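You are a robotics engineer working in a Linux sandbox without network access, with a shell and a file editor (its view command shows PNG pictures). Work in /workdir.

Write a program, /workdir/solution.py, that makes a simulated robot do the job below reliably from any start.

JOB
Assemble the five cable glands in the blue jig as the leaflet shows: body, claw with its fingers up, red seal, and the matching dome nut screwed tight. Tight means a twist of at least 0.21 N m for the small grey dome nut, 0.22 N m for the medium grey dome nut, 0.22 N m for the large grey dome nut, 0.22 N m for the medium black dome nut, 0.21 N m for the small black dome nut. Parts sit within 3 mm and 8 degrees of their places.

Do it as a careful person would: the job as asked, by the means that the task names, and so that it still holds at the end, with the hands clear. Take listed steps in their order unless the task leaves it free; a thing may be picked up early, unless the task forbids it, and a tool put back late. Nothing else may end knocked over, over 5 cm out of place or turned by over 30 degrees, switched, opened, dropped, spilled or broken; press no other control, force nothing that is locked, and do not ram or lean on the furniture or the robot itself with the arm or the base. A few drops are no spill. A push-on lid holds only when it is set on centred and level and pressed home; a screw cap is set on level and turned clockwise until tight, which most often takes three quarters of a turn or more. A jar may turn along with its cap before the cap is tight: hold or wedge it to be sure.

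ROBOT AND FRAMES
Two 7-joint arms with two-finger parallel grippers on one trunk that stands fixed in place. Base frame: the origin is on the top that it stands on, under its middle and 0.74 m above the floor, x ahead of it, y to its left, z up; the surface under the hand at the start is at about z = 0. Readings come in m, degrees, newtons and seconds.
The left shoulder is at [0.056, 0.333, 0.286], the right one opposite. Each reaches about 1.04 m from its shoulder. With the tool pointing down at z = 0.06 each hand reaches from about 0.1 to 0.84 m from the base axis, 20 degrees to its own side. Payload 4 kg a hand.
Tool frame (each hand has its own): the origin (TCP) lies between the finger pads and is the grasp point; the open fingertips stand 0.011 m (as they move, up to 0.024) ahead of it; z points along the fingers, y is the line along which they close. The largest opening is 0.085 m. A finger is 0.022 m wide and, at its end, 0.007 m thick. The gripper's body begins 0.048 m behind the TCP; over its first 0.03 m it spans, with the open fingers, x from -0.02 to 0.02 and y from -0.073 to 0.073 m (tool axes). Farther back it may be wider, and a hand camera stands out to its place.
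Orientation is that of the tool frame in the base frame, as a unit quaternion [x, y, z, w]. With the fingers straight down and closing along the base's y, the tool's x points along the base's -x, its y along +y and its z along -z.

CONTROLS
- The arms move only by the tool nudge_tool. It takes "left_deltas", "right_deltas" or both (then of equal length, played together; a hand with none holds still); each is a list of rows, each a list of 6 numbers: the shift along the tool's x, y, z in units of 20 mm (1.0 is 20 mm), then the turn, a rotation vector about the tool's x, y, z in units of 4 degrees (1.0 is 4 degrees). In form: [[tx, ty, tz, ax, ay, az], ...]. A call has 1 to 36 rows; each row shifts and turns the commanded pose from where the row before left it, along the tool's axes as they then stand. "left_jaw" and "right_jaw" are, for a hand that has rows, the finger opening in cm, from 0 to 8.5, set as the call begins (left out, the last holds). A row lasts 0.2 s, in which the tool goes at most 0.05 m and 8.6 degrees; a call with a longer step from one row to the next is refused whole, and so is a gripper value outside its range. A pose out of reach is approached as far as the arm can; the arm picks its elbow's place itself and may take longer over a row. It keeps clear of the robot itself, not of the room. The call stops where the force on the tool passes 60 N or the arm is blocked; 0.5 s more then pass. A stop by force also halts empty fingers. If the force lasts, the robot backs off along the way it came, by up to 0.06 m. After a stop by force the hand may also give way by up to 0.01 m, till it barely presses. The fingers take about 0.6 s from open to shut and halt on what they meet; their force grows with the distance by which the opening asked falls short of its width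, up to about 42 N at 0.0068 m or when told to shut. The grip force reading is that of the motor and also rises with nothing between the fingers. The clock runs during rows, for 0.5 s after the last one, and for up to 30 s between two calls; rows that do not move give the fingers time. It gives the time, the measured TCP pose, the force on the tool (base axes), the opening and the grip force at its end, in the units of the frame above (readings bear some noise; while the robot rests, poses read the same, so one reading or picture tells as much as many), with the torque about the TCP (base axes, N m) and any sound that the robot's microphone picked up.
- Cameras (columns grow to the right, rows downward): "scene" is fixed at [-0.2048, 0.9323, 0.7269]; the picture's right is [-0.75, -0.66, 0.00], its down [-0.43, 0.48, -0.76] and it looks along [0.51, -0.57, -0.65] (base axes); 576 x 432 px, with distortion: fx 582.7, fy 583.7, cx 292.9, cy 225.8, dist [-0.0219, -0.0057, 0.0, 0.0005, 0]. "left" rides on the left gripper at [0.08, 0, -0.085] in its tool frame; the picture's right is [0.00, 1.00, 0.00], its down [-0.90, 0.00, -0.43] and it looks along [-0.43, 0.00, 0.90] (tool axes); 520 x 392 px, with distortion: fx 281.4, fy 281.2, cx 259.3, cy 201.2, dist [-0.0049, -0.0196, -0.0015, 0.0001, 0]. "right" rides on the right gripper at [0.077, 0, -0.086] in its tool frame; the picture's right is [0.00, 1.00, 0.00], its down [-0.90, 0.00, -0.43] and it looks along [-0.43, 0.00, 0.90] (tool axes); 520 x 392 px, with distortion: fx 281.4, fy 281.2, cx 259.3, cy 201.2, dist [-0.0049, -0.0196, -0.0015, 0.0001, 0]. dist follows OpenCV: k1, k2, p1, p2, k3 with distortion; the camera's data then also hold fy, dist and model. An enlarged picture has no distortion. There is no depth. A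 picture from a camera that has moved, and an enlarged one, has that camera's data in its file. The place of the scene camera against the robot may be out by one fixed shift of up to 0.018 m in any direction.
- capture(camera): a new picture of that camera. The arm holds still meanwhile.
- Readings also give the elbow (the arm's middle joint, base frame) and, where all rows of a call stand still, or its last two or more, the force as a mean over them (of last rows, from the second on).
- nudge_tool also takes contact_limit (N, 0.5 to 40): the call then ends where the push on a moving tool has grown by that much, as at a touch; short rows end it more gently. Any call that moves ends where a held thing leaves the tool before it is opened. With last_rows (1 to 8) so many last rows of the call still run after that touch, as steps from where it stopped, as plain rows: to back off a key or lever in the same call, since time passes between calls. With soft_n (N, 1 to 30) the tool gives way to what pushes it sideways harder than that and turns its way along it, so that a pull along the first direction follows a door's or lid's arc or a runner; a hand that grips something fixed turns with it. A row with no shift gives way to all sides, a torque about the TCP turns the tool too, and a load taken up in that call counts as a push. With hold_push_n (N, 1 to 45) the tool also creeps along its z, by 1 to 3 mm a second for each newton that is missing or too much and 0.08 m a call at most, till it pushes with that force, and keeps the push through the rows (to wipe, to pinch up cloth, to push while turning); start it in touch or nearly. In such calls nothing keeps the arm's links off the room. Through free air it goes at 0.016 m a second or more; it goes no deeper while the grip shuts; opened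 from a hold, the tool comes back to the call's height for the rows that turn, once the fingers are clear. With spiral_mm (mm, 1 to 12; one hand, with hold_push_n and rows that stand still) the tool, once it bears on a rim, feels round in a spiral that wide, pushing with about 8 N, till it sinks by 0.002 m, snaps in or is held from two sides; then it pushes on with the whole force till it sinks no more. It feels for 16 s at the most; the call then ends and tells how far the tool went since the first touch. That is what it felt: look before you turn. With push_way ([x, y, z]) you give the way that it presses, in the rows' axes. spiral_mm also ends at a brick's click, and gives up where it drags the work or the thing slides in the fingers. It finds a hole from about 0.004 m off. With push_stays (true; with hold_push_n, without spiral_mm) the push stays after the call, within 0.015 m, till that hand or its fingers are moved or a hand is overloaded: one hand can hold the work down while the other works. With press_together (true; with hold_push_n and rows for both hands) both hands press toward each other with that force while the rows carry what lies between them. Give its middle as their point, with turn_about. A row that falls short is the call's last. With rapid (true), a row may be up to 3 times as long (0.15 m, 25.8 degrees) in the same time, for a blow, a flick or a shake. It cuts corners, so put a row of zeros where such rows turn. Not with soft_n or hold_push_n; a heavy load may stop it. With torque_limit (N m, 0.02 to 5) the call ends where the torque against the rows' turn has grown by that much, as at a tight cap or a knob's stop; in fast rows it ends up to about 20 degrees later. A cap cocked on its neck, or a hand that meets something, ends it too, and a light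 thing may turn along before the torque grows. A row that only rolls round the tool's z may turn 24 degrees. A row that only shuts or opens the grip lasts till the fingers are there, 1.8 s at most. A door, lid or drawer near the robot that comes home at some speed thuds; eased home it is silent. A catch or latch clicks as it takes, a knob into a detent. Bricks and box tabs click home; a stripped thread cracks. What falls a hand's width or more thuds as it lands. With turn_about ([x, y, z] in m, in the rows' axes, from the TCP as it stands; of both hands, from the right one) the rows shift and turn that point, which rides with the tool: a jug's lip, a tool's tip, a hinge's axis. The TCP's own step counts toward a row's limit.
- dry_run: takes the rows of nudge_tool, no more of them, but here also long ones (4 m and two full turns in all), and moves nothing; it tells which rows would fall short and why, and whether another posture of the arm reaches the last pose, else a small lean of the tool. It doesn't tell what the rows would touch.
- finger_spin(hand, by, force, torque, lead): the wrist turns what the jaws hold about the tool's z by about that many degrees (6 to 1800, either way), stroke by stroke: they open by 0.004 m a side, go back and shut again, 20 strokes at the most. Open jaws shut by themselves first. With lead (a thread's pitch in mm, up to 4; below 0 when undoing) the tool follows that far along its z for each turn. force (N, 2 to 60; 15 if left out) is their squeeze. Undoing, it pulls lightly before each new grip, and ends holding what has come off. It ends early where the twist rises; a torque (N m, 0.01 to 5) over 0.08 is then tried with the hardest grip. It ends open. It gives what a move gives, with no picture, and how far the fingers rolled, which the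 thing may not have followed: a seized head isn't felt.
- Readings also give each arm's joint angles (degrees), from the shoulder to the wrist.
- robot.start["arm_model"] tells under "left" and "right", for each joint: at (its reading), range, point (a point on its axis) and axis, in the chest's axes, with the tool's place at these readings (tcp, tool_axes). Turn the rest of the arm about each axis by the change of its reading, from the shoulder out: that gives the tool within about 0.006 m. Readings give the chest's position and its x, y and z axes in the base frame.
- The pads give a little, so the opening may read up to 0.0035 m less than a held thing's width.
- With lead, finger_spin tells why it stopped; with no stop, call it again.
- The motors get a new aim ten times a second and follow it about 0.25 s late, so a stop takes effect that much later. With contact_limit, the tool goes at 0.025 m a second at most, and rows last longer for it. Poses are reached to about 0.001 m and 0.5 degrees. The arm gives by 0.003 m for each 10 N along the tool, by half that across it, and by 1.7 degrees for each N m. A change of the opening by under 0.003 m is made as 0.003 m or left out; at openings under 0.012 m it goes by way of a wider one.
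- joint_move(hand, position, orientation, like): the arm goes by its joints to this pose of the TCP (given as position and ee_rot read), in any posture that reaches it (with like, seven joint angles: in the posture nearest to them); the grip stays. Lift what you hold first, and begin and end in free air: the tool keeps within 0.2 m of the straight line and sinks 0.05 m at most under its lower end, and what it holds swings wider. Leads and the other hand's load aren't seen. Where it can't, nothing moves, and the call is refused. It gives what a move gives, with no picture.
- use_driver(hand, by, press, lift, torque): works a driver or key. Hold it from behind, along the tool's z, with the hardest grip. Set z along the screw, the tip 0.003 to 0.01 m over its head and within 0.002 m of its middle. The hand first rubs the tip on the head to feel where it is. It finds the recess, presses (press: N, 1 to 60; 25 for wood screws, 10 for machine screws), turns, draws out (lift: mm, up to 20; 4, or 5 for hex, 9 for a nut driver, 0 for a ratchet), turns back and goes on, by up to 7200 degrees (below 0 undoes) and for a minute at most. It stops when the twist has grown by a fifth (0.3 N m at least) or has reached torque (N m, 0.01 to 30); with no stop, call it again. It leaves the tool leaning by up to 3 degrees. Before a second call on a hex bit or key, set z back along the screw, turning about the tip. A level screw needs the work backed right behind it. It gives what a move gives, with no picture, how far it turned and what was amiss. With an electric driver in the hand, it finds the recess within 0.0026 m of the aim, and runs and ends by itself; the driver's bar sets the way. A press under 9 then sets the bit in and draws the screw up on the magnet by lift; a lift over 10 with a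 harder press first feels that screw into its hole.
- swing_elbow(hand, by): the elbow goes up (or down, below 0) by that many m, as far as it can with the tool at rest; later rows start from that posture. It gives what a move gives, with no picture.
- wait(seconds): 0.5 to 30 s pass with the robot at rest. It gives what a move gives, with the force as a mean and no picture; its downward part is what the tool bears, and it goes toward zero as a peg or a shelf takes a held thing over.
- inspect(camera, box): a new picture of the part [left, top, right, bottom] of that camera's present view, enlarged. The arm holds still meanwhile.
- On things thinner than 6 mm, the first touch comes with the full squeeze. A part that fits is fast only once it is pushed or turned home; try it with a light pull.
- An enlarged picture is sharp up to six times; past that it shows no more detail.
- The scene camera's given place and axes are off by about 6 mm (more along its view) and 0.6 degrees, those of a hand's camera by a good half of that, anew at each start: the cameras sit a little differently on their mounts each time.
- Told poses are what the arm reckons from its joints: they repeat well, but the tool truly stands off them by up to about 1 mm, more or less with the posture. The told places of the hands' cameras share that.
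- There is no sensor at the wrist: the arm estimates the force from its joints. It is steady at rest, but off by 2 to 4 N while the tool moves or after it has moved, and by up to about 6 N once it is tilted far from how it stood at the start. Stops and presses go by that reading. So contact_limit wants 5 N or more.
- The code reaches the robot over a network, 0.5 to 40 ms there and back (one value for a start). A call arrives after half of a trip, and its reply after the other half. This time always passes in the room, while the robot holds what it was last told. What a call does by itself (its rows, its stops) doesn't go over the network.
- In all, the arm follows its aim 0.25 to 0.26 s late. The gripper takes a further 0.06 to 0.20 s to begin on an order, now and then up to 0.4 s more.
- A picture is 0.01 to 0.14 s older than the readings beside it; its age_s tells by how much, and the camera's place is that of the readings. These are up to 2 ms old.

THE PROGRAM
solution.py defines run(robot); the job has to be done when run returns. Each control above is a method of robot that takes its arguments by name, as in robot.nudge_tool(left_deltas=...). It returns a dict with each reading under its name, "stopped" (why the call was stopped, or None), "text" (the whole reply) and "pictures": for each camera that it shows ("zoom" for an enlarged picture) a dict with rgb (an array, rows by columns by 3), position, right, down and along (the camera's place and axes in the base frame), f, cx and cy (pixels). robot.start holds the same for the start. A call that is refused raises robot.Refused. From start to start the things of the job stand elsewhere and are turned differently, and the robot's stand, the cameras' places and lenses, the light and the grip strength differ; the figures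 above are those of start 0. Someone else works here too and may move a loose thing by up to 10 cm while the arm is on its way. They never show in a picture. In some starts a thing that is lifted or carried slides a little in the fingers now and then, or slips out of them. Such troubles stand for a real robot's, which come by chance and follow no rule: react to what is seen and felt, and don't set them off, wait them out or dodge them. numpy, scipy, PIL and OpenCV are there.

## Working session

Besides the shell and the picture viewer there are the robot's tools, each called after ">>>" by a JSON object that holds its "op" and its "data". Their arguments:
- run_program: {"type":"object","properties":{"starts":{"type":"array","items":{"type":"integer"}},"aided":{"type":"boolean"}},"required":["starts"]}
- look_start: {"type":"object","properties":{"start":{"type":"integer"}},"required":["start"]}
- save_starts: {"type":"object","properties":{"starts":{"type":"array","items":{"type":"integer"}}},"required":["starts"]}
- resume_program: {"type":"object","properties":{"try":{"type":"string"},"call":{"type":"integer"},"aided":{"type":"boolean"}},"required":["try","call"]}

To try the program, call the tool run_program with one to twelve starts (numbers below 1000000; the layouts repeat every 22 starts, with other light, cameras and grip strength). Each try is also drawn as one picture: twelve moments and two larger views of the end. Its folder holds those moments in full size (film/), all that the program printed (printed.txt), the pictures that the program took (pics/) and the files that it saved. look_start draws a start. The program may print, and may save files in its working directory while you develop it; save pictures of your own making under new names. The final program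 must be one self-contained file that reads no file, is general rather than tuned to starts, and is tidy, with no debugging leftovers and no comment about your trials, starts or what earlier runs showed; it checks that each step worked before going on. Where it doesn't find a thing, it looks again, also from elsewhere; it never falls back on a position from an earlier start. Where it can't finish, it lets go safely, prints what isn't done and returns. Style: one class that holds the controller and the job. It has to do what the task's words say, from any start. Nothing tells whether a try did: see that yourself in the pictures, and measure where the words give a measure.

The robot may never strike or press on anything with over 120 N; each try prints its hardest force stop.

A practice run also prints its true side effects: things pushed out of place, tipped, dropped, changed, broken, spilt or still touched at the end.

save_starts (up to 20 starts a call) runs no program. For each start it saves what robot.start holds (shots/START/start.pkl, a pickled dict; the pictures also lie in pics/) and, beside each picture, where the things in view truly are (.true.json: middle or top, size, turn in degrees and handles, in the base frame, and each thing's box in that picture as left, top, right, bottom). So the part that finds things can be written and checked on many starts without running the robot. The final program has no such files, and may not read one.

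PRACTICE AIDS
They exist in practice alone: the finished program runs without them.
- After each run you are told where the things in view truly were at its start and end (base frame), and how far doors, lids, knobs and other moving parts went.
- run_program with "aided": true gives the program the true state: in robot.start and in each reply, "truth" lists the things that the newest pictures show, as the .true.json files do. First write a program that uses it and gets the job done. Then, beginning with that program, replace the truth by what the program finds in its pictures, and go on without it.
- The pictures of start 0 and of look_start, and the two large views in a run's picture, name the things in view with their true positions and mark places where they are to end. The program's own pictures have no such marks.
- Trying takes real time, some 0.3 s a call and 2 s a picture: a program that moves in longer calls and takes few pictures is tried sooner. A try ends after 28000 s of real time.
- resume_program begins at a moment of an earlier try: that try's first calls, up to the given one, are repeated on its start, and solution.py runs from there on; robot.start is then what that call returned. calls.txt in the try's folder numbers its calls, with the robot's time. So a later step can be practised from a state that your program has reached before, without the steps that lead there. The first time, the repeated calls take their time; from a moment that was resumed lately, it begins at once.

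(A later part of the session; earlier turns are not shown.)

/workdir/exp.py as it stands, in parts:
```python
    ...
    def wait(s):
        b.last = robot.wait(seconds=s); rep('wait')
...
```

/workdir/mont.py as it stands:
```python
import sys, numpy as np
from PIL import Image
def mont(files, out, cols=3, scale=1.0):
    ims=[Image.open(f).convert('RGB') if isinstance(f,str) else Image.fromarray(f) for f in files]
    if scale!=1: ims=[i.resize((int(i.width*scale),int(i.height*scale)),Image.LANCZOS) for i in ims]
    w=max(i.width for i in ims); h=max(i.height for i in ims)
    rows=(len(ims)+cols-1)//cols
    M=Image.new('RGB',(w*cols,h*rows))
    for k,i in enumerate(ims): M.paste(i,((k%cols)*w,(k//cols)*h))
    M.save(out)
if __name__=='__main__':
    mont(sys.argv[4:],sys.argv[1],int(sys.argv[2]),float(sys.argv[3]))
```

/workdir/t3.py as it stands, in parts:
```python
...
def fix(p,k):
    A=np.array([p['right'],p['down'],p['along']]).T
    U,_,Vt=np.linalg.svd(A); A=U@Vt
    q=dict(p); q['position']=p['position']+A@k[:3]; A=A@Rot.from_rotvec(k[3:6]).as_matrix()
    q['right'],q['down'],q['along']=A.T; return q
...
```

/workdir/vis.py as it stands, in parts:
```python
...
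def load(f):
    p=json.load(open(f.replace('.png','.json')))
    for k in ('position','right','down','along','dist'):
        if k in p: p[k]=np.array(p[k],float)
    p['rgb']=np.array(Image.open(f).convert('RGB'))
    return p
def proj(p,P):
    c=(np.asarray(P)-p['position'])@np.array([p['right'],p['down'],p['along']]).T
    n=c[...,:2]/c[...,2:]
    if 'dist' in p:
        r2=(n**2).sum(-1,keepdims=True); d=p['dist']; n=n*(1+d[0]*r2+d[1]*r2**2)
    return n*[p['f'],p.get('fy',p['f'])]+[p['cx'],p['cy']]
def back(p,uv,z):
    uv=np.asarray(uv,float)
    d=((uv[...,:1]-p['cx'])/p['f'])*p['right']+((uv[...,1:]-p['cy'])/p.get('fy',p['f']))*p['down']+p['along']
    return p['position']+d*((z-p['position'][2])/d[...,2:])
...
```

```bash
cd /workdir; cat runs/008_start4/printed.txt | cut -c1-170
```

```text
 d=[   0.    43.  -196.7] n=14           t 3.4 err [-0.1  0.5 -0.6] rot [-0.24  0.08 -0.16] F [1.3, 1.0, -0.5] [-0.13, 0.26, 0.13] None
wait                                     t 4.4 err [ 0.   0.4 -0.1] rot [-0.16  0.    0.  ] F [1.3, 0.9, -0.5] [-0.13, 0.27, 0.1] None
wait                                     t 7.0 err [ 0.   0.4 -0.2] rot [-0.16  0.    0.  ] F [1.3, 1.0, -0.6] [-0.13, 0.26, 0.1] None
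 d=[0. 0. 0.] n=1                        t 7.7 err [ 0.   0.4 -0.2] rot [-0.16  0.    0.  ] F [1.4, 0.9, -0.5] [-0.13, 0.27, 0.1] None
 d=[0. 0. 0.] n=1                        t 8.4 err [ 0.   0.4 -0.2] rot [-0.16  0.    0.  ] F [1.4, 1.0, -0.5] [-0.13, 0.26, 0.1] None
 d=[0. 0. 0.] n=1                        t 9.2 err [ 0.   0.4 -0.2] rot [-0.16  0.    0.  ] F [1.4, 1.0, -0.5] [-0.13, 0.27, 0.09] None
 d=[0.1 0.  0. ] n=1                     t 9.9 err [-0.1  0.4 -0.2] rot [-0.16  0.    0.  ] F [1.3, 0.9, -0.6] [-0.11, 0.26, 0.1] None
 d=[0.1 0.  0. ] n=1                     t 10.7 err [-0.2  0.4 -0.2] rot [-0.16  0.    0.  ] F [1.4, 1.0, -0.5] [-0.14, 0.26, 0.09] None
 d=[0.1 0.  0. ] n=1                     t 11.4 err [-0.3  0.4 -0.2] rot [-0.16  0.    0.  ] F [1.4, 1.0, -0.5] [-0.13, 0.26, 0.1] None
 d=[-0.1  0.   0. ] n=1                  t 12.1 err [-0.2  0.4 -0.2] rot [-0.16  0.    0.  ] F [1.4, 1.0, -0.5] [-0.13, 0.27, 0.09] None
 d=[-0.1  0.   0. ] n=1                  t 12.9 err [-0.1  0.4 -0.2] rot [-0.16  0.    0.  ] F [1.3, 0.9, -0.6] [-0.12, 0.26, 0.1] None
 d=[-0.1  0.   0. ] n=1                  t 13.6 err [ 0.   0.4 -0.2] rot [-0.16  0.    0.  ] F [1.4, 1.0, -0.5] [-0.12, 0.27, 0.1] None
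 d=[0.3 0.  0. ] n=1                     t 14.4 err [-0.3  0.4 -0.2] rot [-0.16  0.    0.  ] F [1.3, 0.9, -0.5] [-0.12, 0.25, 0.09] None
 d=[0.3 0.  0. ] n=1                     t 15.1 err [-0.6  0.4 -0.2] rot [-0.16  0.    0.  ] F [1.4, 1.0, -0.6] [-0.13, 0.26, 0.09] None
 d=[0.3 0.  0. ] n=1                     t 15.8 err [ 0.2  0.8 -0.1] rot [-0.16  0.    0.  ] F [1.6, 0.8, -0.9] [-0.09, 0.27, 0.07] None
 d=[-0.3  0.   0. ] n=1                  t 16.6 err [-0.6  0.1 -0.4] rot [-0.16  0.    0.  ] F [1.9, 0.9, -0.5] [-0.11, 0.34, 0.07] None
 d=[-0.3  0.   0. ] n=1                  t 17.3 err [ 0.1  0.2 -0.5] rot [-0.16  0.    0.  ] F [1.9, 1.0, -0.7] [-0.12, 0.33, 0.08] None
 d=[-0.3  0.   0. ] n=1                  t 18.1 err [ 0.3  0.2 -0.5] rot [-0.16  0.    0.  ] F [1.9, 0.9, -0.7] [-0.12, 0.34, 0.07] None
 d=[1. 0. 0.] n=1                        t 18.8 err [-0.6  0.2 -0.5] rot [-0.16  0.    0.  ] F [1.9, 0.9, -0.7] [-0.12, 0.34, 0.07] None
 d=[1. 0. 0.] n=1                        t 19.5 err [-0.2 -0.3 -0.3] rot [-0.16  0.    0.  ] F [1.9, 1.1, -1.0] [-0.12, 0.34, 0.08] None
 d=[1. 0. 0.] n=1                        t 20.3 err [-0.3  0.2 -0.5] rot [-0.16  0.    0.  ] F [1.3, 0.6, -1.3] [-0.03, 0.24, 0.08] None
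 d=[-1.  0.  0.] n=1                     t 21.0 err [-0.4 -0.3 -0.8] rot [-0.16  0.    0.  ] F [1.7, 0.7, -1.1] [0.0, 0.29, 0.07] None
 d=[-1.  0.  0.] n=1                     t 21.8 err [-0.5  0.3 -0.6] rot [-0.16  0.    0.  ] F [1.6, 1.8, -1.2] [-0.18, 0.28, 0.07] None
 d=[-1.  0.  0.] n=1                     t 22.5 err [ 0.2 -0.2 -0.6] rot [-0.16  0.    0.  ] F [1.2, 1.9, -0.9] [-0.23, 0.22, 0.07] None
 d=[3. 0. 0.] n=1                        t 23.2 err [-0.2 -0.2 -0.3] rot [-0.16  0.    0.  ] F [0.1, 2.8, -1.6] [-0.41, 0.05, 0.05] None
 d=[3. 0. 0.] n=1                        t 24.0 err [ 0.   0.6 -0.2] rot [-0.16  0.    0.  ] F [0.5, 3.0, -1.1] [-0.47, 0.07, 0.12] None
 d=[3. 0. 0.] n=1                        t 24.9 err [ 0.3  0.1 -0.2] rot [-0.16  0.   -0.16] F [0.9, 1.6, -1.7] [-0.29, 0.09, 0.06] None
 d=[-3.  0.  0.] n=1                     t 25.6 err [-0.1  0.5 -0.6] rot [-0.16  0.    0.  ] F [0.8, 0.9, -2.0] [-0.17, 0.09, 0.04] None
 d=[-3.  0.  0.] n=1                     t 26.4 err [-0.5  0.2 -0.6] rot [-0.16  0.    0.  ] F [0.5, 1.0, -1.0] [-0.17, 0.06, 0.06] None
 d=[-3.  0.  0.] n=1                     t 27.1 err [-0.1  0.3 -0.8] rot [-0.16  0.    0.  ] F [1.0, -0.3, 0.8] [-0.02, 0.16, 0.1] None
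 d=[ 0.  0. -2.] n=1                     t 27.8 err [ 0.1  0.3 -1. ] rot [-0.16  0.    0.  ] F [0.4, -0.1, 1.0] [-0.06, 0.08, 0.09] None
 d=[ 0.  0. -2.] n=1                     t 28.6 err [ 0.1  0.2 -1.1] rot [-0.16  0.   -0.16] F [-0.6, -0.7, 0.7] [0.03, -0.06, 0.09] None
 d=[ 0.  0. -2.] n=1                     t 29.3 err [-0.2  0.   0. ] rot [-0.16  0.    0.  ] F [-0.7, -0.3, 2.1] [-0.03, -0.1, 0.1] None
 d=[ 0.  0. -2.] n=1                     t 30.1 err [ 0.2  0.4 -0.7] rot [-0.16  0.    0.  ] F [-0.5, -0.5, 2.5] [-0.06, -0.08, 0.13] None
 d=[ 0.  0. -2.] n=1                     t 30.8 err [ 0.2  0.3 -0.8] rot [-0.16  0.   -0.16] F [-1.4, -0.1, 2.8] [-0.14, -0.24, 0.13] None
 d=[ 0.  0. -2.] n=1                     t 31.5 err [ 0.1  0.4 -1.1] rot [-0.16  0.    0.  ] F [-1.9, 1.2, 3.3] [-0.33, -0.34, 0.08] None
 d=[ 0.  0. -2.] n=1                     t 32.3 err [-0.1  0.4 -1. ] rot [-0.16  0.   -0.16] F [-1.7, 1.7, 2.6] [-0.35, -0.32, 0.08] None
 d=[ 0.  0. -2.] n=1                     t 33.0 err [0.  0.3 0. ] rot [-0.16  0.    0.  ] F [-1.4, 2.1, 2.4] [-0.44, -0.24, 0.07] None
 d=[  0.   0. -10.] n=5                  t 34.6 err [-0.1  0.4 -0.9] rot [-0.16  0.    0.  ] F [-0.4, 2.0, 1.7] [-0.26, -0.03, 0.09] None
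 d=[  0.   0. -10.] n=5                  t 36.1 err [-0.5  0.3 -1. ] rot [-0.16  0.    0.  ] F [-1.5, 1.6, 1.1] [-0.2, -0.26, 0.14] None
 d=[  0.   0. -10.] n=5                  t 37.6 err [-0.2  0.5 -0.8] rot [-0.16  0.    0.  ] F [0.3, 1.5, 0.0] [-0.2, 0.04, 0.13] None
 d=[  0.   0. -10.] n=5                  t 39.2 err [-0.2  0.6 -0.6] rot [-0.16  0.    0.  ] F [0.8, 1.1, 0.5] [-0.13, 0.11, 0.07] None
wait                                     t 40.2 err [-0.1  0.7 -0.3] rot [-0.16  0.    0.  ] F [0.9, 1.1, 0.5] [-0.14, 0.11, 0.08] None
 d=[ 0.  0. 10.] n=20                    t 44.8 err [0.1 0.2 0.1] rot [-0.16  0.    0.  ] F [-1.6, -0.6, -0.7] [0.04, -0.26, -0.03] None
 d=[ 0.  0. 10.] n=20                    t 49.3 err [ 0.1  0.2 -1. ] rot [-0.16  0.    0.  ] F [1.3, 0.7, -1.5] [-0.13, 0.18, -0.04] None
 d=[ 0.  0. 10.] n=20                    t 53.9 err [ 0.3  0.3 -0.8] rot [-0.16  0.   -0.16] F [-0.3, 1.9, -1.8] [-0.33, -0.02, 0.02] None
 d=[ 0.  0. 10.] n=20                    t 58.4 err [ 0.2  0.4 -0.5] rot [-0.16  0.   -0.16] F [-0.1, 1.0, -0.6] [-0.17, -0.02, -0.03] None
 d=[  0.   0. -10.] n=1                  t 60.0 err [-0.8  0.2 -0.2] rot [-0.16  0.   -0.16] F [-0.7, 0.7, -1.0] [-0.07, -0.07, 0.03] None
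 d=[  0.   0. -10.] n=1                  t 61.5 err [-0.1  0.3 -0.8] rot [-0.16  0.    0.  ] F [-1.9, -0.2, 1.5] [-0.01, -0.31, 0.13] None
 d=[  0.   0. -10.] n=1                  t 63.0 err [-0.2  0.4 -0.7] rot [-0.16  0.    0.  ] F [0.1, 1.4, -0.6] [-0.17, 0.06, 0.14] None
 d=[  0.   0. -10.] n=1                  t 64.6 err [-0.4  0.2 -1. ] rot [-0.16  0.   -0.16] F [1.0, 0.3, -1.6] [-0.05, 0.22, 0.2] None
 d=[ 0.  0. 10.] n=4                     t 65.9 err [-0.2  0.3 -0.4] rot [-0.08 -0.08 -0.16] F [0.2, 0.1, -0.7] [-0.01, 0.1, 0.15] None
 d=[ 0.  0. 10.] n=4                     t 67.2 err [ 0.1  0.4 -0.5] rot [-0.08 -0.08 -0.16] F [-0.5, 0.7, -1.1] [-0.11, -0.08, 0.17] None
 d=[ 0.  0. 10.] n=4                     t 68.6 err [-0.4  0.3 -0.5] rot [-0.16  0.    0.  ] F [-0.6, 1.1, 0.2] [-0.19, -0.01, 0.12] None
 d=[ 0.  0. 10.] n=4                     t 69.9 err [-0.1  0.2 -0.8] rot [-0.16  0.    0.  ] F [0.1, 1.8, 1.2] [-0.24, 0.11, 0.04] None
wait                                     t 71.0 err [-0.1  0.1 -0.9] rot [-0.16  0.    0.  ] F [0.1, 1.7, 1.2] [-0.23, 0.11, 0.03] None
 d=[ 0.  0. 50.] n=2                     t 71.9 err [ 0.   0.  -0.5] rot [-0.08 -0.08  0.  ] F [-0.2, 2.2, -1.2] [-0.31, 0.05, 0.09] None
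 d=[  0.   0. -50.] n=2                  t 72.8 err [ 0.3  0.1 -0.3] rot [-0.24  0.08 -0.16] F [0.0, 0.8, 0.5] [-0.13, 0.06, 0.13] None
 d=[ 0.  0. 50.] n=2                     t 73.8 err [ 0.  -0.3 -0.5] rot [-0.08 -0.24  0.  ] F [0.2, 0.7, 0.5] [-0.12, 0.04, 0.01] None
 d=[  0.   0. -50.] n=2                  t 74.7 err [-0.3 -0.2 -1.2] rot [-0.24  0.08  0.  ] F [0.0, 1.9, -1.2] [-0.31, 0.02, 0.12] None
 d=[ 0.  0. 50.] n=2                     t 75.7 err [-0.3  0.1  0. ] rot [-0.08 -0.08  0.  ] F [-0.4, 1.3, -1.5] [-0.2, -0.2, 0.08] None
 d=[  0.   0. -50.] n=2                  t 76.6 err [-0.2  0.1 -0.8] rot [-0.24  0.08 -0.16] F [-0.4, -1.0, 0.9] [0.18, -0.1, 0.12] None
```

```bash
cd /workdir; cat > t7.py <<'EOF'
import pickle,json
from t3 import *
from t1 import ortho as big
from mont import mont
ims=[]; out={}
for s in range(22):
    d=pickle.load(open(f'shots/{s}/start.pkl','rb')); p=d['pictures']['scene']
    T=json.load(open(f'shots/{s}/pics/000_scene.true.json'))['things']
    C=np.array([t['centre'] for t in T]); U=np.array([[(t['box'][0]+t['box'][2])/2-.5,(t['box'][1]+t['box'][3])/2-.5] for t in T])
    r=least_squares(lambda k:np.r_[(proj(fix(p,k),C)-U).ravel(),k[:3]*50,k[3:]*50],np.zeros(6),loss='cauchy',x_scale=1e-3)
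    q=fix(p,r.x); out[s]=q
    o,xs,ys=big(q,0.005,res=0.001)
    f=o.astype(float)
    m=((f[...,2]>1.6*f[...,0]+10)&(f[...,2]>1.25*f[...,1])).astype('u1'); m[xs>0.42]=0
    m=cv2.morphologyEx(m,cv2.MORPH_CLOSE,np.ones((5,5)))
    n,l,stt,c=cv2.connectedComponentsWithStats(m); k=1+np.argmax(stt[1:,4]); ii,jj=np.nonzero(l==k)
    x0,x1=np.percentile(xs[ii],[0.5,99.5]); y0,y1=ys[jj].min(),ys[jj].max()
    print(s,'jig near edge %.3f far %.3f  y %.3f (len %.3f)'%(x0,x1,(y0+y1)/2,y1-y0), np.round(q['position']-p['position'],3), 'res',np.median(abs(r.fun)).round(2))
    o,xs,ys=big(q,0.0,x0=x0-0.42,x1=x0+0.55,y0=(y0+y1)/2-0.62,y1=(y0+y1)/2+0.42,res=0.0025); ims.append(o)
pickle.dump(out,open('scenecams.pkl','wb'))
med=np.stack(ims).astype(float); med[med.sum(-1)==0]=np.nan
M=np.nan_to_num(np.nanmedian(med,0)).astype('u1')
mont([M,ims[4],ims[12],ims[16],ims[2],ims[10]],'pics/a.png',3,1.4)
EOF
python3 t7.py 2>&1 | grep -v Warn
```

```text
0 jig near edge 0.242 far 0.331  y 0.397 (len 0.414) [-0.007  0.015 -0.004] res 0.27
Traceback (most recent call last):
  File "/workdir/t7.py", line 9, in <module>
    C=np.array([t['centre'] for t in T]); U=np.array([[(t['box'][0]+t['box'][2])/2-.5,(t['box'][1]+t['box'][3])/2-.5] for t in T])
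                                                        ~^^^^^^^
KeyError: 'box'
```

View /workdir/pics/a.png

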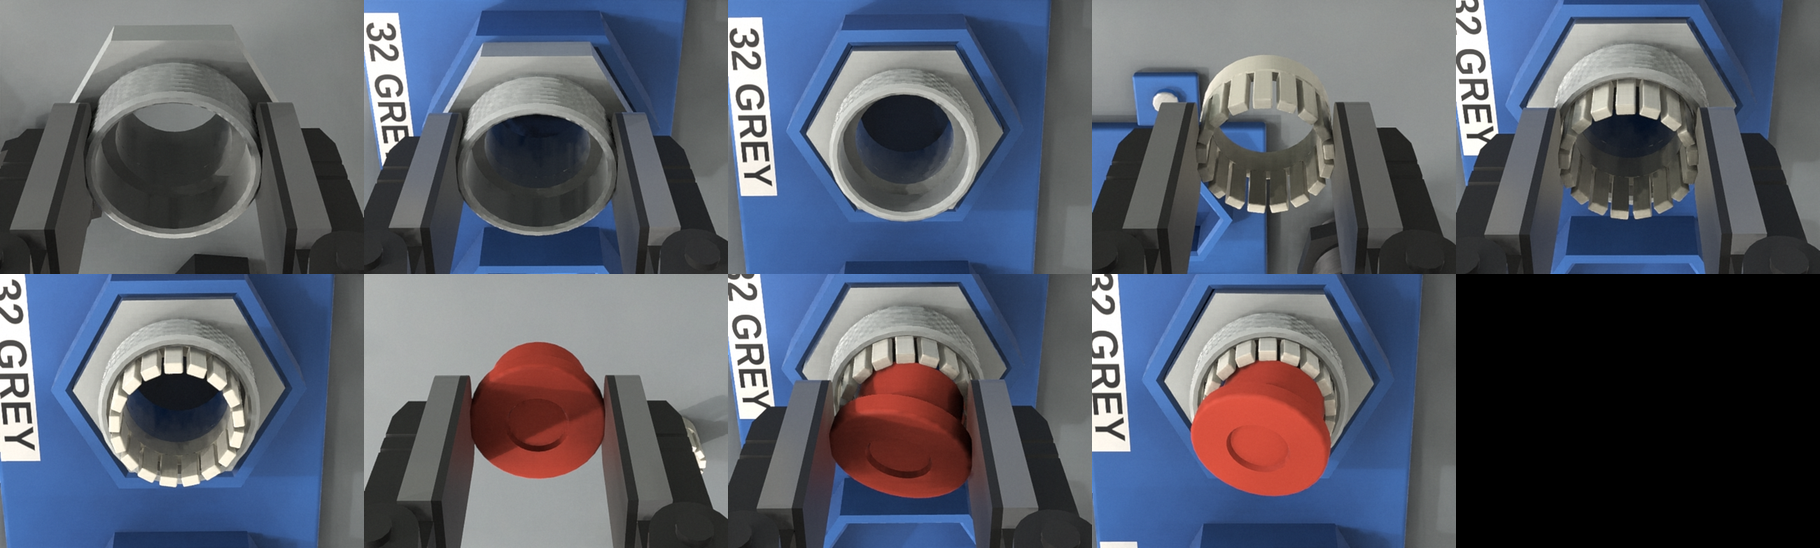

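```bash
cd /workdir; sed -i "s/T=json.load(open(f'shots\/{s}\/pics\/000_scene.true.json'))\['things'\]/T=[t for t in json.load(open(f'shots\/{s}\/pics\/000_scene.true.json'))['things'] if 'box' in t]/" t7.py; python3 t7.py 2>&1 | grep -v Warn
```

```text
0 jig near edge 0.242 far 0.331  y 0.397 (len 0.414) [-0.007  0.015 -0.004] res 0.27
1 jig near edge 0.243 far 0.329  y 0.447 (len 0.412) [-0.01   0.002 -0.004] res 0.3
2 jig near edge 0.244 far 0.327  y 0.497 (len 0.412) [-0.001 -0.011 -0.01 ] res 0.26
3 jig near edge 0.243 far 0.330  y 0.293 (len 0.416) [-0.007 -0.009 -0.005] res 0.3
4 jig near edge 0.245 far 0.328  y 0.398 (len 0.413) [ 0.006 -0.    -0.005] res 0.18
5 jig near edge 0.244 far 0.334  y 0.481 (len 0.392) [ 0.008  0.01  -0.011] res 0.27
6 jig near edge 0.246 far 0.328  y 0.442 (len 0.411) [-0.011  0.002 -0.004] res 0.28
7 jig near edge 0.246 far 0.328  y 0.298 (len 0.409) [ 0.007 -0.009 -0.006] res 0.27
8 jig near edge 0.245 far 0.328  y 0.297 (len 0.411) [ 0.012  0.002 -0.005] res 0.28
9 jig near edge 0.244 far 0.330  y 0.397 (len 0.411) [ 0.009  0.004 -0.008] res 0.3
10 jig near edge 0.245 far 0.329  y 0.396 (len 0.413) [-0.006 -0.019 -0.009] res 0.28
11 jig near edge 0.242 far 0.338  y 0.246 (len 0.320) [ 0.005 -0.004 -0.012] res 0.24
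12 jig near edge 0.243 far 0.329  y 0.293 (len 0.413) [-0.012 -0.005 -0.004] res 0.2
13 jig near edge 0.194 far 0.280  y 0.448 (len 0.412) [ 0.007 -0.002 -0.008] res 0.25
14 jig near edge 0.246 far 0.327  y 0.498 (len 0.410) [-0.005 -0.007 -0.001] res 0.27
15 jig near edge 0.245 far 0.328  y 0.492 (len 0.414) [ 0.002  0.013 -0.013] res 0.23
16 jig near edge 0.247 far 0.328  y 0.294 (len 0.411) [-0.006 -0.007 -0.   ] res 0.27
17 jig near edge 0.246 far 0.328  y 0.491 (len 0.413) [ 0.008  0.009 -0.008] res 0.21
18 jig near edge 0.244 far 0.332  y 0.497 (len 0.409) [-0.003 -0.01  -0.013] res 0.28
19 jig near edge 0.244 far 0.331  y 0.486 (len 0.402) [ 0.007  0.005 -0.011] res 0.22
20 jig near edge 0.245 far 0.328  y 0.489 (len 0.413) [-0.003 -0.007 -0.005] res 0.2
21 jig near edge 0.244 far 0.336  y 0.497 (len 0.411) [-0.009 -0.005  0.002] res 0.32
```

View /workdir/pics/a.png

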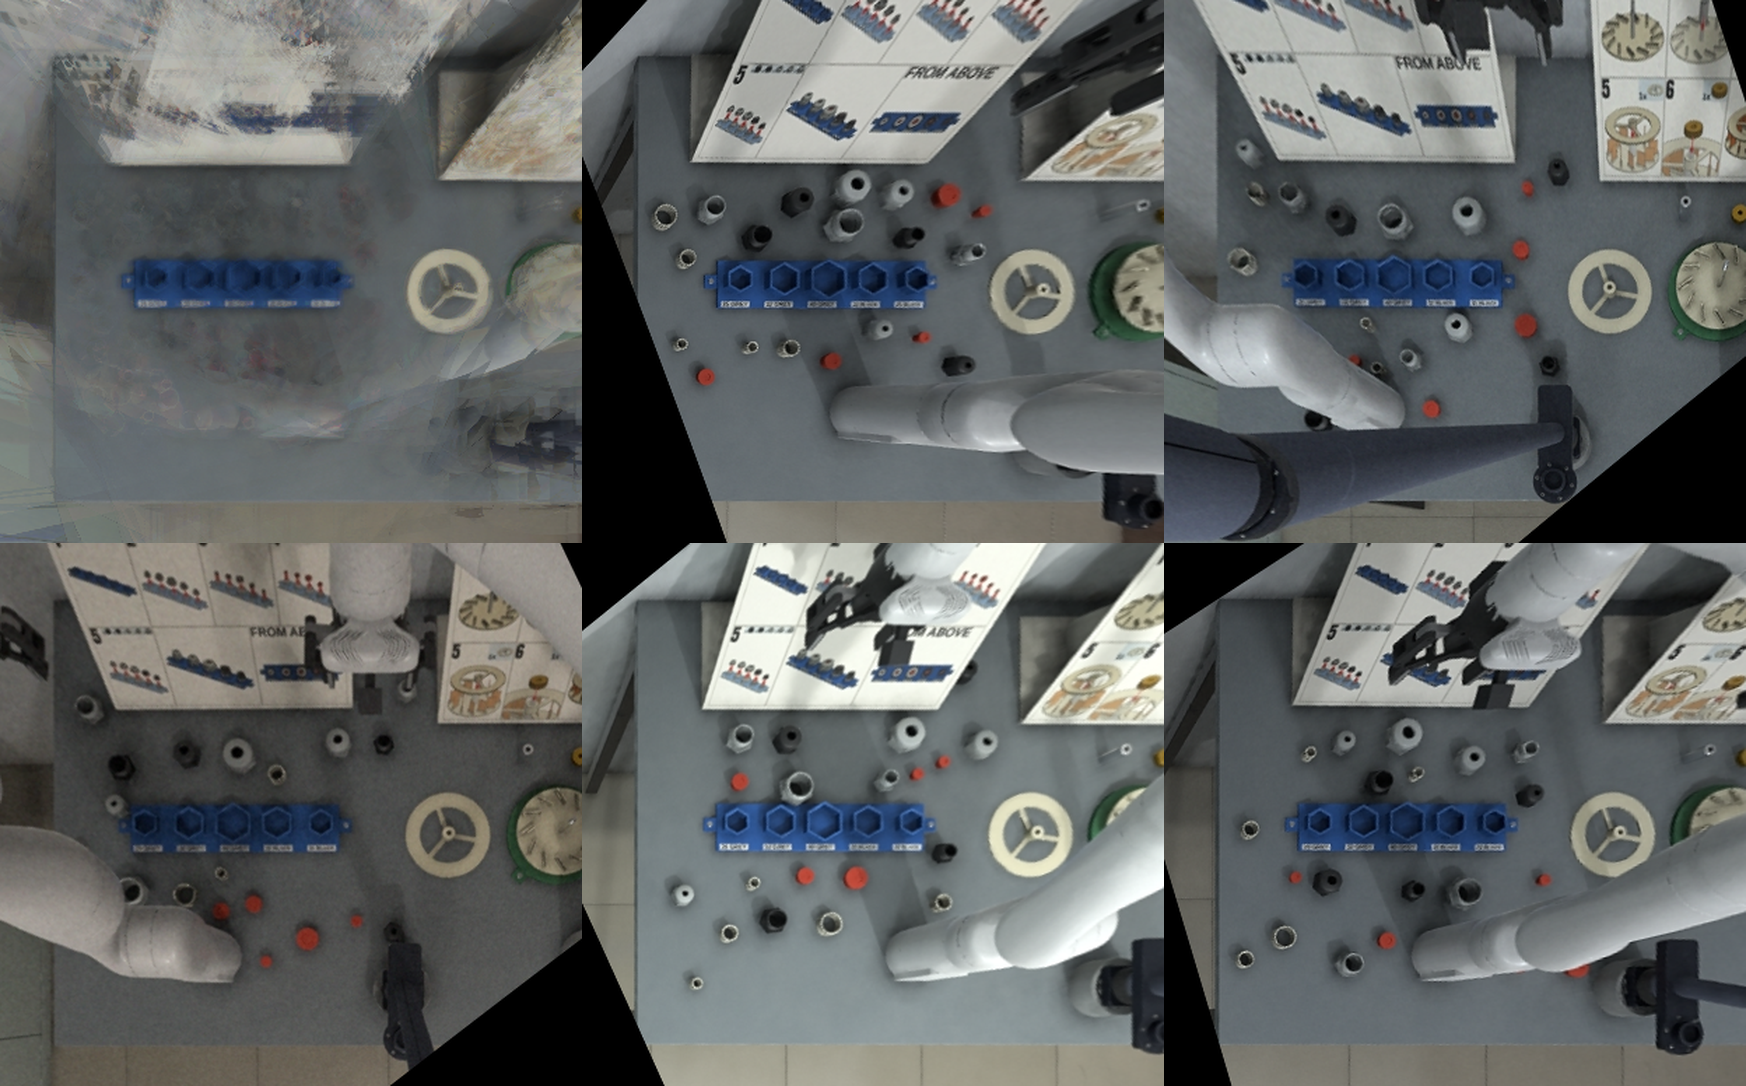

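```bash
cd /workdir; cat > t8.py <<'EOF'
import pickle
from t3 import *
S=pickle.load(open('scenecams.pkl','rb'))
z=load('runs/004_start4/pics/001_zoom.png')
for k in ('position','right','down','along'): z[k]=S[4][k]
bl,br,bk=back(z,[265,411],0),back(z,[430,192],0),back(z,[132,366],0); print(bl,br,bk)
def aty(p,uv,y):
    d=back(p,uv,0)-p['position']; return p['position']+d*(y-p['position'][1])/d[1]
print(aty(z,[72,200],bl[1]),aty(z,[317,16],br[1]))
p=S[18]; b2=back(p,[300,1003-864],0); print('leaf2',b2,aty(p,[252,880-864],b2[1]), back(p,[237,978-864],0))
# pole: planes through image lines
L=[]
for s,a,b in [(2,(1605-1152,92),(1665-1152,15)),(4,(1076-576,575-432),(1140-576,452-432)),(8,(1600-1152,1035-864),(1668-1152,885-864)),(17,(1152-1152,760-432),(1270-1152,860-432)),(19,(750-576,880-864),(878-576,1280-864)),(9,(468,1455-1296),(560,1325-1296)),(12,(110,250),(305,368))]:
    p=S[s]; d1=back(p,a,0)-p['position']; d2=back(p,b,0)-p['position']; n=np.cross(d1,d2); n/=np.linalg.norm(n); L.append((n,n@p['position']))
for zz in (0.1,0.4,0.7):
    A=np.array([n[:2] for n,_ in L]); y=np.array([c-n[2]*zz for n,c in L]); x=np.linalg.lstsq(A,y,rcond=None)[0]; print(zz,x,np.round(A@x-y,3))
EOF
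python3 t8.py
cat > base.py <<'EOF'
import numpy as np, pickle, time, cv2
from scipy.spatial.transform import Rotation as Rot

def ori(yaw, lean=0.0):
    c, s = np.cos(np.radians(yaw)), np.sin(np.radians(yaw))
    return np.array([[c, s, 0], [s, -c, 0], [0, 0, -1.0]]) @ Rot.from_rotvec([0, np.radians(lean), 0]).as_matrix()

def ext(w):
    return 0.011 + np.sqrt(0.0575**2 - (0.037 - (0.085 - w) / 2)**2) - 0.044

class B:
    def __init__(s, robot):
        s.r = robot; s.last = robot.start; s.truth = None
        s.model = pickle.load(open('/workdir/shots/4/start.pkl','rb'))['arm_model']['left'] if 'arm_model' not in s.last else s.last['arm_model']['left']
        if 'left_position' not in s.last: s.last = robot.wait(seconds=0.5)
        s.chest = np.array(s.last['chest position'])
        s.P, s.R = s.pose()
    def fk(s, q):
        m = s.model; R = np.eye(3); t = np.zeros(3); pts = []; ax = []
        for i in range(7):
            a = np.array(m['axis'][i]); a = a / np.linalg.norm(a); c = np.array(m['point'][i]) + s.chest
            pts.append(R @ c + t); ax.append(R @ a)
            E = cv2.Rodrigues(a * np.radians(q[i] - m['at'][i]))[0]
            t = R @ (c - E @ c) + t; R = R @ E
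        return R @ (np.array(m['tcp']) + s.chest) + t, R @ np.array(m['tool_axes']).T, np.array(pts), np.array(ax)
    def ik(s, p, R):
        W = p - 0.3095 * R[:, 2] - [0.06, 0.33, 0.2857]
        r = np.hypot(*W[:2]); d = np.clip(np.linalg.norm(W), 0.2, 0.73)
        q4 = np.pi - np.arccos((0.4208**2 + 0.3143**2 - d * d) / (2 * 0.4208 * 0.3143))
        q2 = np.arctan2(r, W[2]) - np.arctan2(0.3143 * np.sin(q4), 0.4208 + 0.3143 * np.cos(q4))
        psi = np.arctan2(W[1], W[0]) + 0.0248 / r
        A = Rot.from_euler('ZY', [psi, q2 + q4]).as_matrix().T @ R
        a, b_, c = Rot.from_matrix(A).as_euler('ZYZ')
        q = np.degrees([-psi, q2, 0, q4, -a, b_, -c + np.pi]); q[6] = (q[6] + 180) % 360 - 180
        q0 = q.copy()
        for _ in range(8):
            pp, RR, pts, ax = s.fk(q)
            e = np.r_[p - pp, Rot.from_matrix(R @ RR.T).as_rotvec() * 0.3]
            if np.linalg.norm(e) < 1e-4: break
            J = np.vstack([np.cross(ax, pp - pts).T, ax.T * 0.3]); J[:, 2] = 0
            q += np.degrees(J.T @ np.linalg.solve(J @ J.T + 1e-5 * np.eye(6), e))
        return q, np.linalg.norm(e), q0
    def pose(s, h='left'):
        return np.array(s.last[h + '_position']), Rot.from_quat(s.last[h + '_ee_rot']).as_matrix()
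    def rows(s, p1, R1, step=0.03, astep=7, n=None):
        p0, R0 = s.P, s.R
        rv = Rot.from_matrix(R0.T @ R1).as_rotvec()
        n = n or max(1, int(np.ceil(max(np.linalg.norm(p1 - p0) / step, np.degrees(np.linalg.norm(rv)) / astep))))
        return [[float(v) for v in [*((R0 @ Rot.from_rotvec(rv * i / n).as_matrix()).T @ (p1 - p0) / n / 0.02), *(np.degrees(rv) / n / 4)]] for i in range(n)]
    def show(s, tag=''):
        r = s.last; h = 'left'; p, R = s.pose()
        print(tag, 't', r['t'], 'z', p[2], 'err', np.round((p - s.P) * 1000, 1), np.round(np.degrees(Rot.from_matrix(R @ s.R.T).as_rotvec()), 1), 'F', r[h + '_contact_force'], 'T', r[h + '_ft_torque'], 'w', r[h + '_grip_width'], 'g', r[h + '_gripper_force'], 'J', np.round(r[h + '_joint angles']).astype(int).tolist(), r['stopped'] or '',
              {k: v for k, v in r.items() if not k.startswith(('left joints', 'right joints', 'left_', 'right_', 'chest', 'truth', 'pictures', 'text', 'stopped', 'arm_model')) and k != 't'} or '')
    def park(s):
        s.last = s.r.joint_move(hand='right', position=[0.37, -0.33, 0.35], orientation=Rot.from_matrix(ori(90)).as_quat().tolist(), like=[0, 0, 0, 95, 0, 85, 90])
        print('park', s.last['right_position'], s.last['right_joint angles'], s.last['t'])
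    def jm(s, p, R):
        p = np.array(p, float); q, e, q0 = s.ik(p, R)
        s.last = s.r.joint_move(hand='left', position=p.tolist(), orientation=Rot.from_matrix(R).as_quat().tolist(), like=q.tolist())
        s.P, s.R = p, R
        s.show('jm %s like %s' % (np.round(p, 3), np.round(q).astype(int).tolist()))
    def go(s, p, R=None, jaw=None, step=0.03, astep=7, n=None, tag='go', **kw):
        p = np.array(p, float); R = s.R if R is None else R
        a = {'left_deltas': s.rows(p, R, step, astep, n)}
        if jaw is not None: a['left_jaw'] = jaw * 100
        s.last = s.r.nudge_tool(**a, **kw)
        if s.last['stopped']:
            d = p - s.P; d /= max(np.linalg.norm(d), 1e-9); s.P = s.P + d * ((s.pose()[0] - s.P) @ d)
        else: s.P, s.R = p, R
        s.show(tag + ' ' + str(np.round(p, 4)))
    def jaw(s, w, n=1):
        s.last = s.r.nudge_tool(left_deltas=[[0] * 6] * n, left_jaw=w * 100); s.show('jaw %.4f' % w)
    def zoom(s, P, half, h='left'):
        p, R = s.pose(h)
        c = R.T @ (np.array(P) - p) - np.array([0.08, 0, -0.085])
        x, y, z = c[1], c @ [-0.903, 0, -0.43], c @ [-0.43, 0, 0.903]
        u, v = 259.3 + 281.4 * x / z, 201.2 + 281.4 * y / z
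        hw = max(281.4 * half / z, 44); hh = hw * 392 / 520
        u = np.clip(u, hw, 520 - hw); v = np.clip(v, hh, 392 - hh)
        r = s.r.inspect(camera=h, box=[int(u - hw), int(v - hh), int(u + hw), int(v + hh)])
        s.truth = r.get('truth')
        return r['pictures']['zoom']
    def tr(s, name):
        for t in s.truth or []:
            if name in t['name']: print('   TRUTH', {k: v for k, v in t.items() if k != 'size'})
    def pick(s, c, tip, w, yaw=90, lean=0, squeeze=0.003, gap=0.012):
        p, R = s.over(c, tip, w, yaw, lean)
        s.jm(p + [0, 0, 0.08], R)
        s.go(p, R, jaw=w + gap, step=0.02)
        s.jaw(max(w - squeeze, 0))
        s.go(p + [0, 0, 0.08], R)
        s.zoom(s.pose()[0] + R[:, 2] * 0.025, 0.04)
    def over(s, c, tip, w, yaw=90, lean=0):
        R = ori(yaw, lean); z = R[:, 2]
        return np.array([c[0], c[1], tip]) - z * ext(w), R
EOF
cat > t9.py <<'EOF'
from base import *
class R_: start=pickle.load(open('shots/4/start.pkl','rb'))
b=B(R_)
for p,R in [([0.35,0.457,0.3467],ori(180)),([0.35,0.41,0.16],ori(90)),([0.292,0.33,0.047],ori(0)),([0.292,0.33,0.047],ori(90)),([0.15,0.33,0.03],ori(150,35)),([0.15,0.33,0.03],ori(0,-35))]:
    q,e,q0=b.ik(np.array(p),R); print(np.round(q,1),round(e,5),np.round(q0,1))
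EOF
python3 t9.py
```

```text
[0.50842641 0.62552199 0.        ] [5.05706529e-01 1.99222582e-01 1.11022302e-16] [0.69437692 0.62714942 0.        ]
[0.65502147 0.62552199 0.26194038] [0.65281699 0.19922258 0.26203969]
leaf2 [0.4742462  0.13094726 0.        ] [0.62890751 0.13094726 0.25764769] [0.67555703 0.15721595 0.        ]
0.1 [-0.0181303   0.02329905] [-0.003 -0.011  0.005  0.002  0.024 -0.033  0.017]
0.4 [-0.07994101  0.00585345] [-0.025  0.005  0.034  0.005  0.014 -0.036  0.004]
0.7 [-0.14175172 -0.01159214] [-0.047  0.021  0.062  0.008  0.004 -0.039 -0.009]
[-23.9   0.9   0.   98.4   0.   80.8 203.9] 0.0 [-28.1   0.9   0.   98.3  -0.   80.8 151.9]
[-15.7  11.7   0.  125.    0.   43.3 -74.3] 0.0 [-20.1  11.6   0.  125.   -0.   43.4  69.9]
[ -0.4  25.3   0.  145.2   0.    9.5   0.3] 0.0 [ -6.1  25.2   0.  145.1  -0.    9.6  -6.1]
[ -0.3  25.3   0.  145.2   0.    9.5 -89.7] 2e-05 [ -6.1  25.2   0.  145.1   0.    9.6  83.9]
[  19.7   42.4    0.   142.1   11.6   30.7 -181.6] 1e-05 [  14.5   42.3    0.   142.   -17.4   30.8 -177.7]
[ -0.3  42.3   0.  140.6   0.4  32.2  -0. ] 1e-05 [ -5.3  42.2   0.  140.6  -5.7  32.3   0.5]
```

```bash
cd /workdir; sed -i 's/psi = np.arctan2(W\[1\], W\[0\]) + 0.0248 \/ r/psi = np.arctan2(W[1], W[0])/; s/q = np.degrees(\[-psi, q2, 0, q4, -a, b_, -c + np.pi\])/q = np.degrees([-psi, q2, 0, q4, a, b_, c + np.pi])/' base.py; python3 t9.py; python3 -c "
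from PIL import Image
i=Image.open('runs/007_start4/film.png'); print(i.size); i.resize((i.width*2//3,i.height*2//3)).save('pics/a.png')"
```

```text
[ -23.9    0.9    0.    98.4    0.    80.8 -156.1] 0.0 [ -23.7    0.9    0.    98.3   -0.    80.8 -156.3]
[-15.7  11.7   0.  125.    0.   43.3 -74.3] 0.0 [-15.4  11.6   0.  125.    0.   43.4 -74.6]
[ -0.4  25.3   0.  145.2   0.    9.5   0.3] 1e-05 [ -0.   25.2   0.  145.1   0.    9.6   0. ]
[ -0.3  25.3   0.  145.2   0.    9.5 -89.7] 0.0 [ -0.   25.2   0.  145.1   0.    9.6 -90. ]
[ 19.7  42.4   0.  142.1  11.6  30.7 178.4] 1e-05 [ 20.   42.3   0.  142.   11.2  30.7 178.5]
[ -0.3  42.3   0.  140.6   0.3  32.2  -0. ] 1e-05 [ -0.   42.2   0.  140.6   0.   32.2   0. ]
(1280, 1000)
```

View /workdir/pics/a.png

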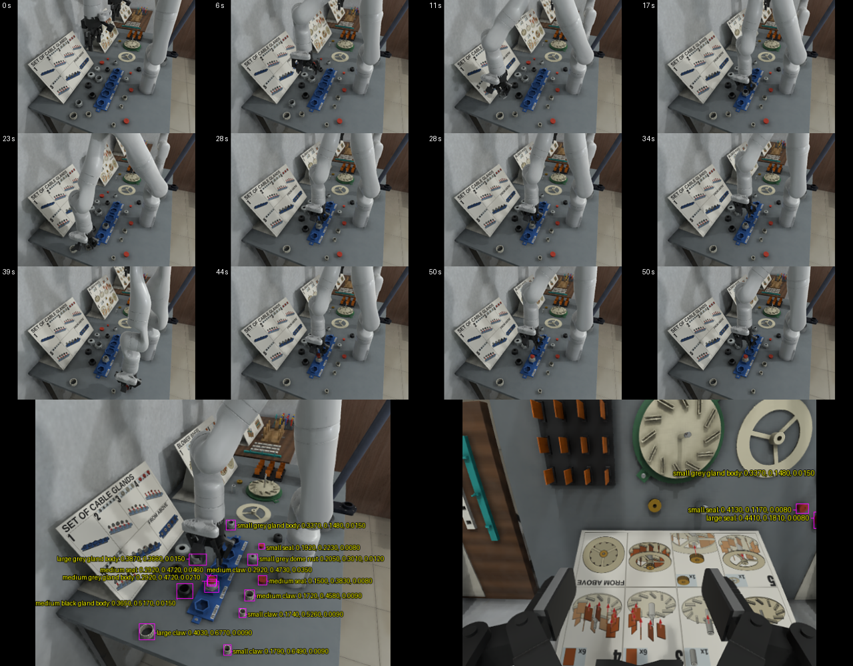

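```bash
cd /workdir; cat > exp.py <<'EOF'
def run(robot):
    b = B(robot); b.park()
    K = (0.2918, 0.4725)
    b.jm([0.25, 0.55, 0.2], ori(90))
    b.pick((0.169, 0.605), 0.018, 0.034)
    p, R = b.over(K, 0.045, 0.034); b.jm(p + [0, 0, 0.05], R); b.go(p, R)
    b.go(p - [0, 0, 0.028], R, contact_limit=8, step=0.004)
    b.zoom([*K, 0.025], 0.045); b.tr('medium grey gland body')
    b.jaw(0.046); b.go(p + [0, 0, 0.06], R)
    b.zoom([*K, 0.025], 0.045); b.tr('medium grey gland body')
    b.pick((0.391, 0.68), 0.0115, 0.028)
    p, R = b.over(K, 0.053, 0.028); b.jm(p + [0, 0, 0.04], R); b.go(p, R)
    b.go(p - [0, 0, 0.022], R, contact_limit=8, step=0.004)
    b.jaw(0.040); b.go(p + [0, 0, 0.06], R)
    b.zoom([*K, 0.035], 0.04); b.tr('medium claw')
    b.pick((0.29, 0.676), 0.0105, 0.029, squeeze=0.006)
    p, R = b.over(K, 0.059, 0.029); b.jm(p + [0, 0, 0.04], R); b.go(p, R)
    for i in range(7):
        b.go(b.P - [0, 0, 0.002], R)
    b.zoom([*K, 0.04], 0.04); b.tr('medium seal')
    b.jaw(0.041); b.go(p + [0, 0, 0.06], R)
    b.zoom([*K, 0.04], 0.04); b.tr('medium seal')
    b.jaw(0.085)
    b.jm([0.37, 0.252, 0.15], ori(0, 0))
    b.jm([0.40, 0.252, 0.10], ori(172, 45) @ Rot.from_rotvec([0,0,0]).as_matrix()) if 0 else None
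    b.jm([0.39, 0.36, 0.09], ori(120, -35))
    robot.capture(camera='left')
    b.zoom([0.458, 0.252, 0.012], 0.04); b.zoom([0.437, 0.332, 0.012], 0.045); b.zoom([0.356, 0.16, 0.015], 0.04)
    b.jm([0.39, 0.30, 0.15], ori(100, 0))
    b.pick((0.458, 0.252), 0.005, 0.042, yaw=102, squeeze=0.006, gap=0.016); b.tr('medium grey dome')
    p, R = b.over(K, 0.056, 0.042, yaw=60); b.jm(p + [0, 0, 0.04], R); b.go(p, R)
    b.go(p - [0, 0, 0.03], R, contact_limit=8, step=0.004)
    b.zoom([*K, 0.04], 0.045); b.tr('medium grey dome'); b.tr('medium seal')
EOF
cat base.py exp.py > solution.py
```

```text
(no output)
```

>>> {"op": "run_program", "data": {"starts": [0], "aided": true}}

```text
start 0: the program ran to its end; ended at 74 s after 60 calls; force stops 0; side effects: cg nut2 is still touched; picture: runs/009_start0/film.png
truly, at the start (base frame, m): small grey gland body middle [0.185, 0.403, 0.015], turned 48.0 degrees; small claw middle [0.1, 0.531, 0.009], turned -14.0 degrees; medium grey gland body middle [0.169, 0.605, 0.015], turned -150.0 degrees; medium claw middle [0.456, 0.448, 0.009], turned 67.0 degrees; large grey gland body middle [0.386, 0.438, 0.015], turned -180.0 degrees; large claw middle [0.376, 0.592, 0.009], turned 58.0 degrees; large seal middle [0.175, 0.47, 0.008], turned -10.0 degrees; medium black gland body middle [0.08, 0.443, 0.015], turned -177.0 degrees; medium claw middle [0.391, 0.68, 0.009], turned -180.0 degrees; medium seal middle [0.29, 0.676, 0.008], turned 175.0 degrees; small black gland body middle [0.356, 0.16, 0.015], turned 173.0 degrees; small claw middle [0.473, 0.585, 0.009], turned 82.0 degrees; small seal middle [0.399, 0.256, 0.008], turned 162.0 degrees; small grey dome nut middle [0.423, 0.501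, 0.012], turned -88.0 degrees; medium grey dome nut middle [0.458, 0.252, 0.012], turned -168.0 degrees; large grey dome nut middle [0.437, 0.332, 0.012], turned -177.0 degrees
truly, at the end (base frame, m): small grey gland body middle [0.185, 0.403, 0.015], turned 48.0 degrees; small claw middle [0.1, 0.531, 0.009], turned -14.0 degrees; medium grey gland body middle [0.292, 0.472, 0.021], turned -150.0 degrees; medium claw middle [0.456, 0.448, 0.009], turned 67.0 degrees; large grey gland body middle [0.386, 0.438, 0.015], turned -180.0 degrees; large claw middle [0.376, 0.592, 0.009], turned 58.0 degrees; large seal middle [0.175, 0.47, 0.008], turned -10.0 degrees; medium black gland body middle [0.08, 0.443, 0.015], turned -177.0 degrees; medium seal middle [0.291, 0.471, 0.04], turned 173.0 degrees; small black gland body middle [0.356, 0.16, 0.015], turned 173.0 degrees; small claw middle [0.473, 0.585, 0.009], turned 82.0 degrees; small seal middle [0.399, 0.256, 0.008], turned 162.0 degrees; small grey dome nut middle [0.423, 0.501, 0.012], turned -88.0 degrees; medium grey dome nut middle [0.292, 0.472, 0.046], turned 150.0 degrees; large grey dome nut middle [0.437, 0.332, 0.012], turned -177.0 degrees; medium black dome nut middle [0.189, 0.531, 0.012], turned -82.0 degrees
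.1 0.1 0.2] F [-0.2, -0.6, -1.1] T [0.02, -0.02, -0.06] w 0.0852 g 0.0 J [-29, 11, 4, 131, -1, 38, -57]  
jm [0.37  0.252 0.15 ] like [14, 15, 0, 123, 0, 42, -14] t 52.4 z 0.1501 err [ 0.1 -0.3  0.1] [0.5 0.  0.1] F [-0.7, 1.0, -0.1] T [-0.14, -0.11, 0.0] w 0.0852 g 0.1 J [14, 15, 0, 123, 1, 42, -15]  
jm [0.39 0.36 0.09] like [-37, 31, 0, 133, -63, 40, -25] t 56.3 z 0.0898 err [ 0.  -0.1 -0.2] [-0.   0.1  0.1] F [0.9, -1.5, -0.4] T [0.09, 0.2, -0.2] w 0.0852 g 0.0 J [-37, 31, 1, 133, -63, 40, -25]  
jm [0.39 0.3  0.15] like [5, 16, 0, 121, 0, 43, -105] t 61.2 z 0.1495 err [-0.4 -0.1 -0.5] [-0.1 -0.2 -0. ] F [-1.4, -0.9, -0.1] T [0.09, -0.35, -0.06] w 0.0852 g 0.1 J [8, 16, 4, 121, -2, 42, -103]  
jm [0.458 0.252 0.107] like [11, 29, 0, 111, 0, 41, -113] t 62.5 z 0.1064 err [-0.4  0.  -1. ] [ 0.3  0.4 -0.1] F [-1.5, 0.2, -0.7] T [-0.11, -0.11, 0.09] w 0.0852 g 0.1 J [12, 29, 2, 111, -1, 41, -112]  
go [0.458  0.252  0.0274] t 63.8 z 0.0274 err [ 0.4 -0.2  0. ] [ 0.2  0.3 -0.1] F [-0.6, -0.9, 1.1] T [0.04, -0.3, -0.01] w 0.0584 g 0.0 J [12, 38, 2, 114, -2, 28, -111]  
jaw 0.0360 t 65.4 z 0.0278 err [ 0.1 -0.1  0.4] [-0.2 -0.  -0.1] F [0.2, -0.8, -0.7] T [0.04, -0.08, -0.07] w 0.042 g 24.5 J [12, 38, 2, 114, -2, 28, -111]  
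go [0.458  0.252  0.1074] t 66.6 z 0.1079 err [-0.4 -0.5  0.5] [-0.1 -0.1 -0.2] F [-0.8, -1.0, -1.1] T [-0.02, -0.09, -0.12] w 0.042 g 24.7 J [13, 28, 3, 111, -2, 41, -111]  
   TRUTH {'name': 'medium grey dome nut', 'centre': [0.457, 0.251, 0.093], 'yaw': -168.0, 'tilt': 0, 'foot_top_z': [0.081, 0.105]}
jm [0.292 0.472 0.118] like [-32, 14, 0, 133, 0, 32, -28] t 71.5 z 0.1185 err [0.4 0.  0.1] [ 0.1 -0.1  0.1] F [1.1, -0.6, -0.1] T [0.13, 0.17, -0.17] w 0.042 g 24.6 J [-32, 14, 0, 133, 0, 32, -28]  
go [0.2918 0.4725 0.0784] t 72.5 z 0.0782 err [-0.2 -0.6 -0.2] [ 0.1 -0.1  0.1] F [-0.9, -1.0, 0.8] T [0.0, -0.24, 0.01] w 0.042 g 24.5 J [-31, 21, 1, 137, -1, 22, -28]  
go [0.2918 0.4725 0.0484] t 74.4 z 0.0602 err [0.6 0.  0. ] [ 0.1 -0.1  0.1] F [-0.7, -0.3, 0.5] T [-0.07, -0.18, -0.06] w 0.042 g 24.7 J [-31, 24, 1, 138, -1, 18, -27] stopped in row 7 (left hand): the force on the tool changed by as much as was asked; the commanded pose now lies on the row's line, as far along as the tool got 
   TRUTH {'name': 'medium grey dome nut', 'centre': [0.292, 0.472, 0.046], 'yaw': 150.0, 'tilt': 0, 'foot_top_z': [0.033, 0.058]}
   TRUTH {'name': 'medium seal', 'centre': [0.291, 0.471, 0.04], 'yaw': 173.0, 'tilt': 0, 'foot_top_z': [0.032, 0.048]}
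```

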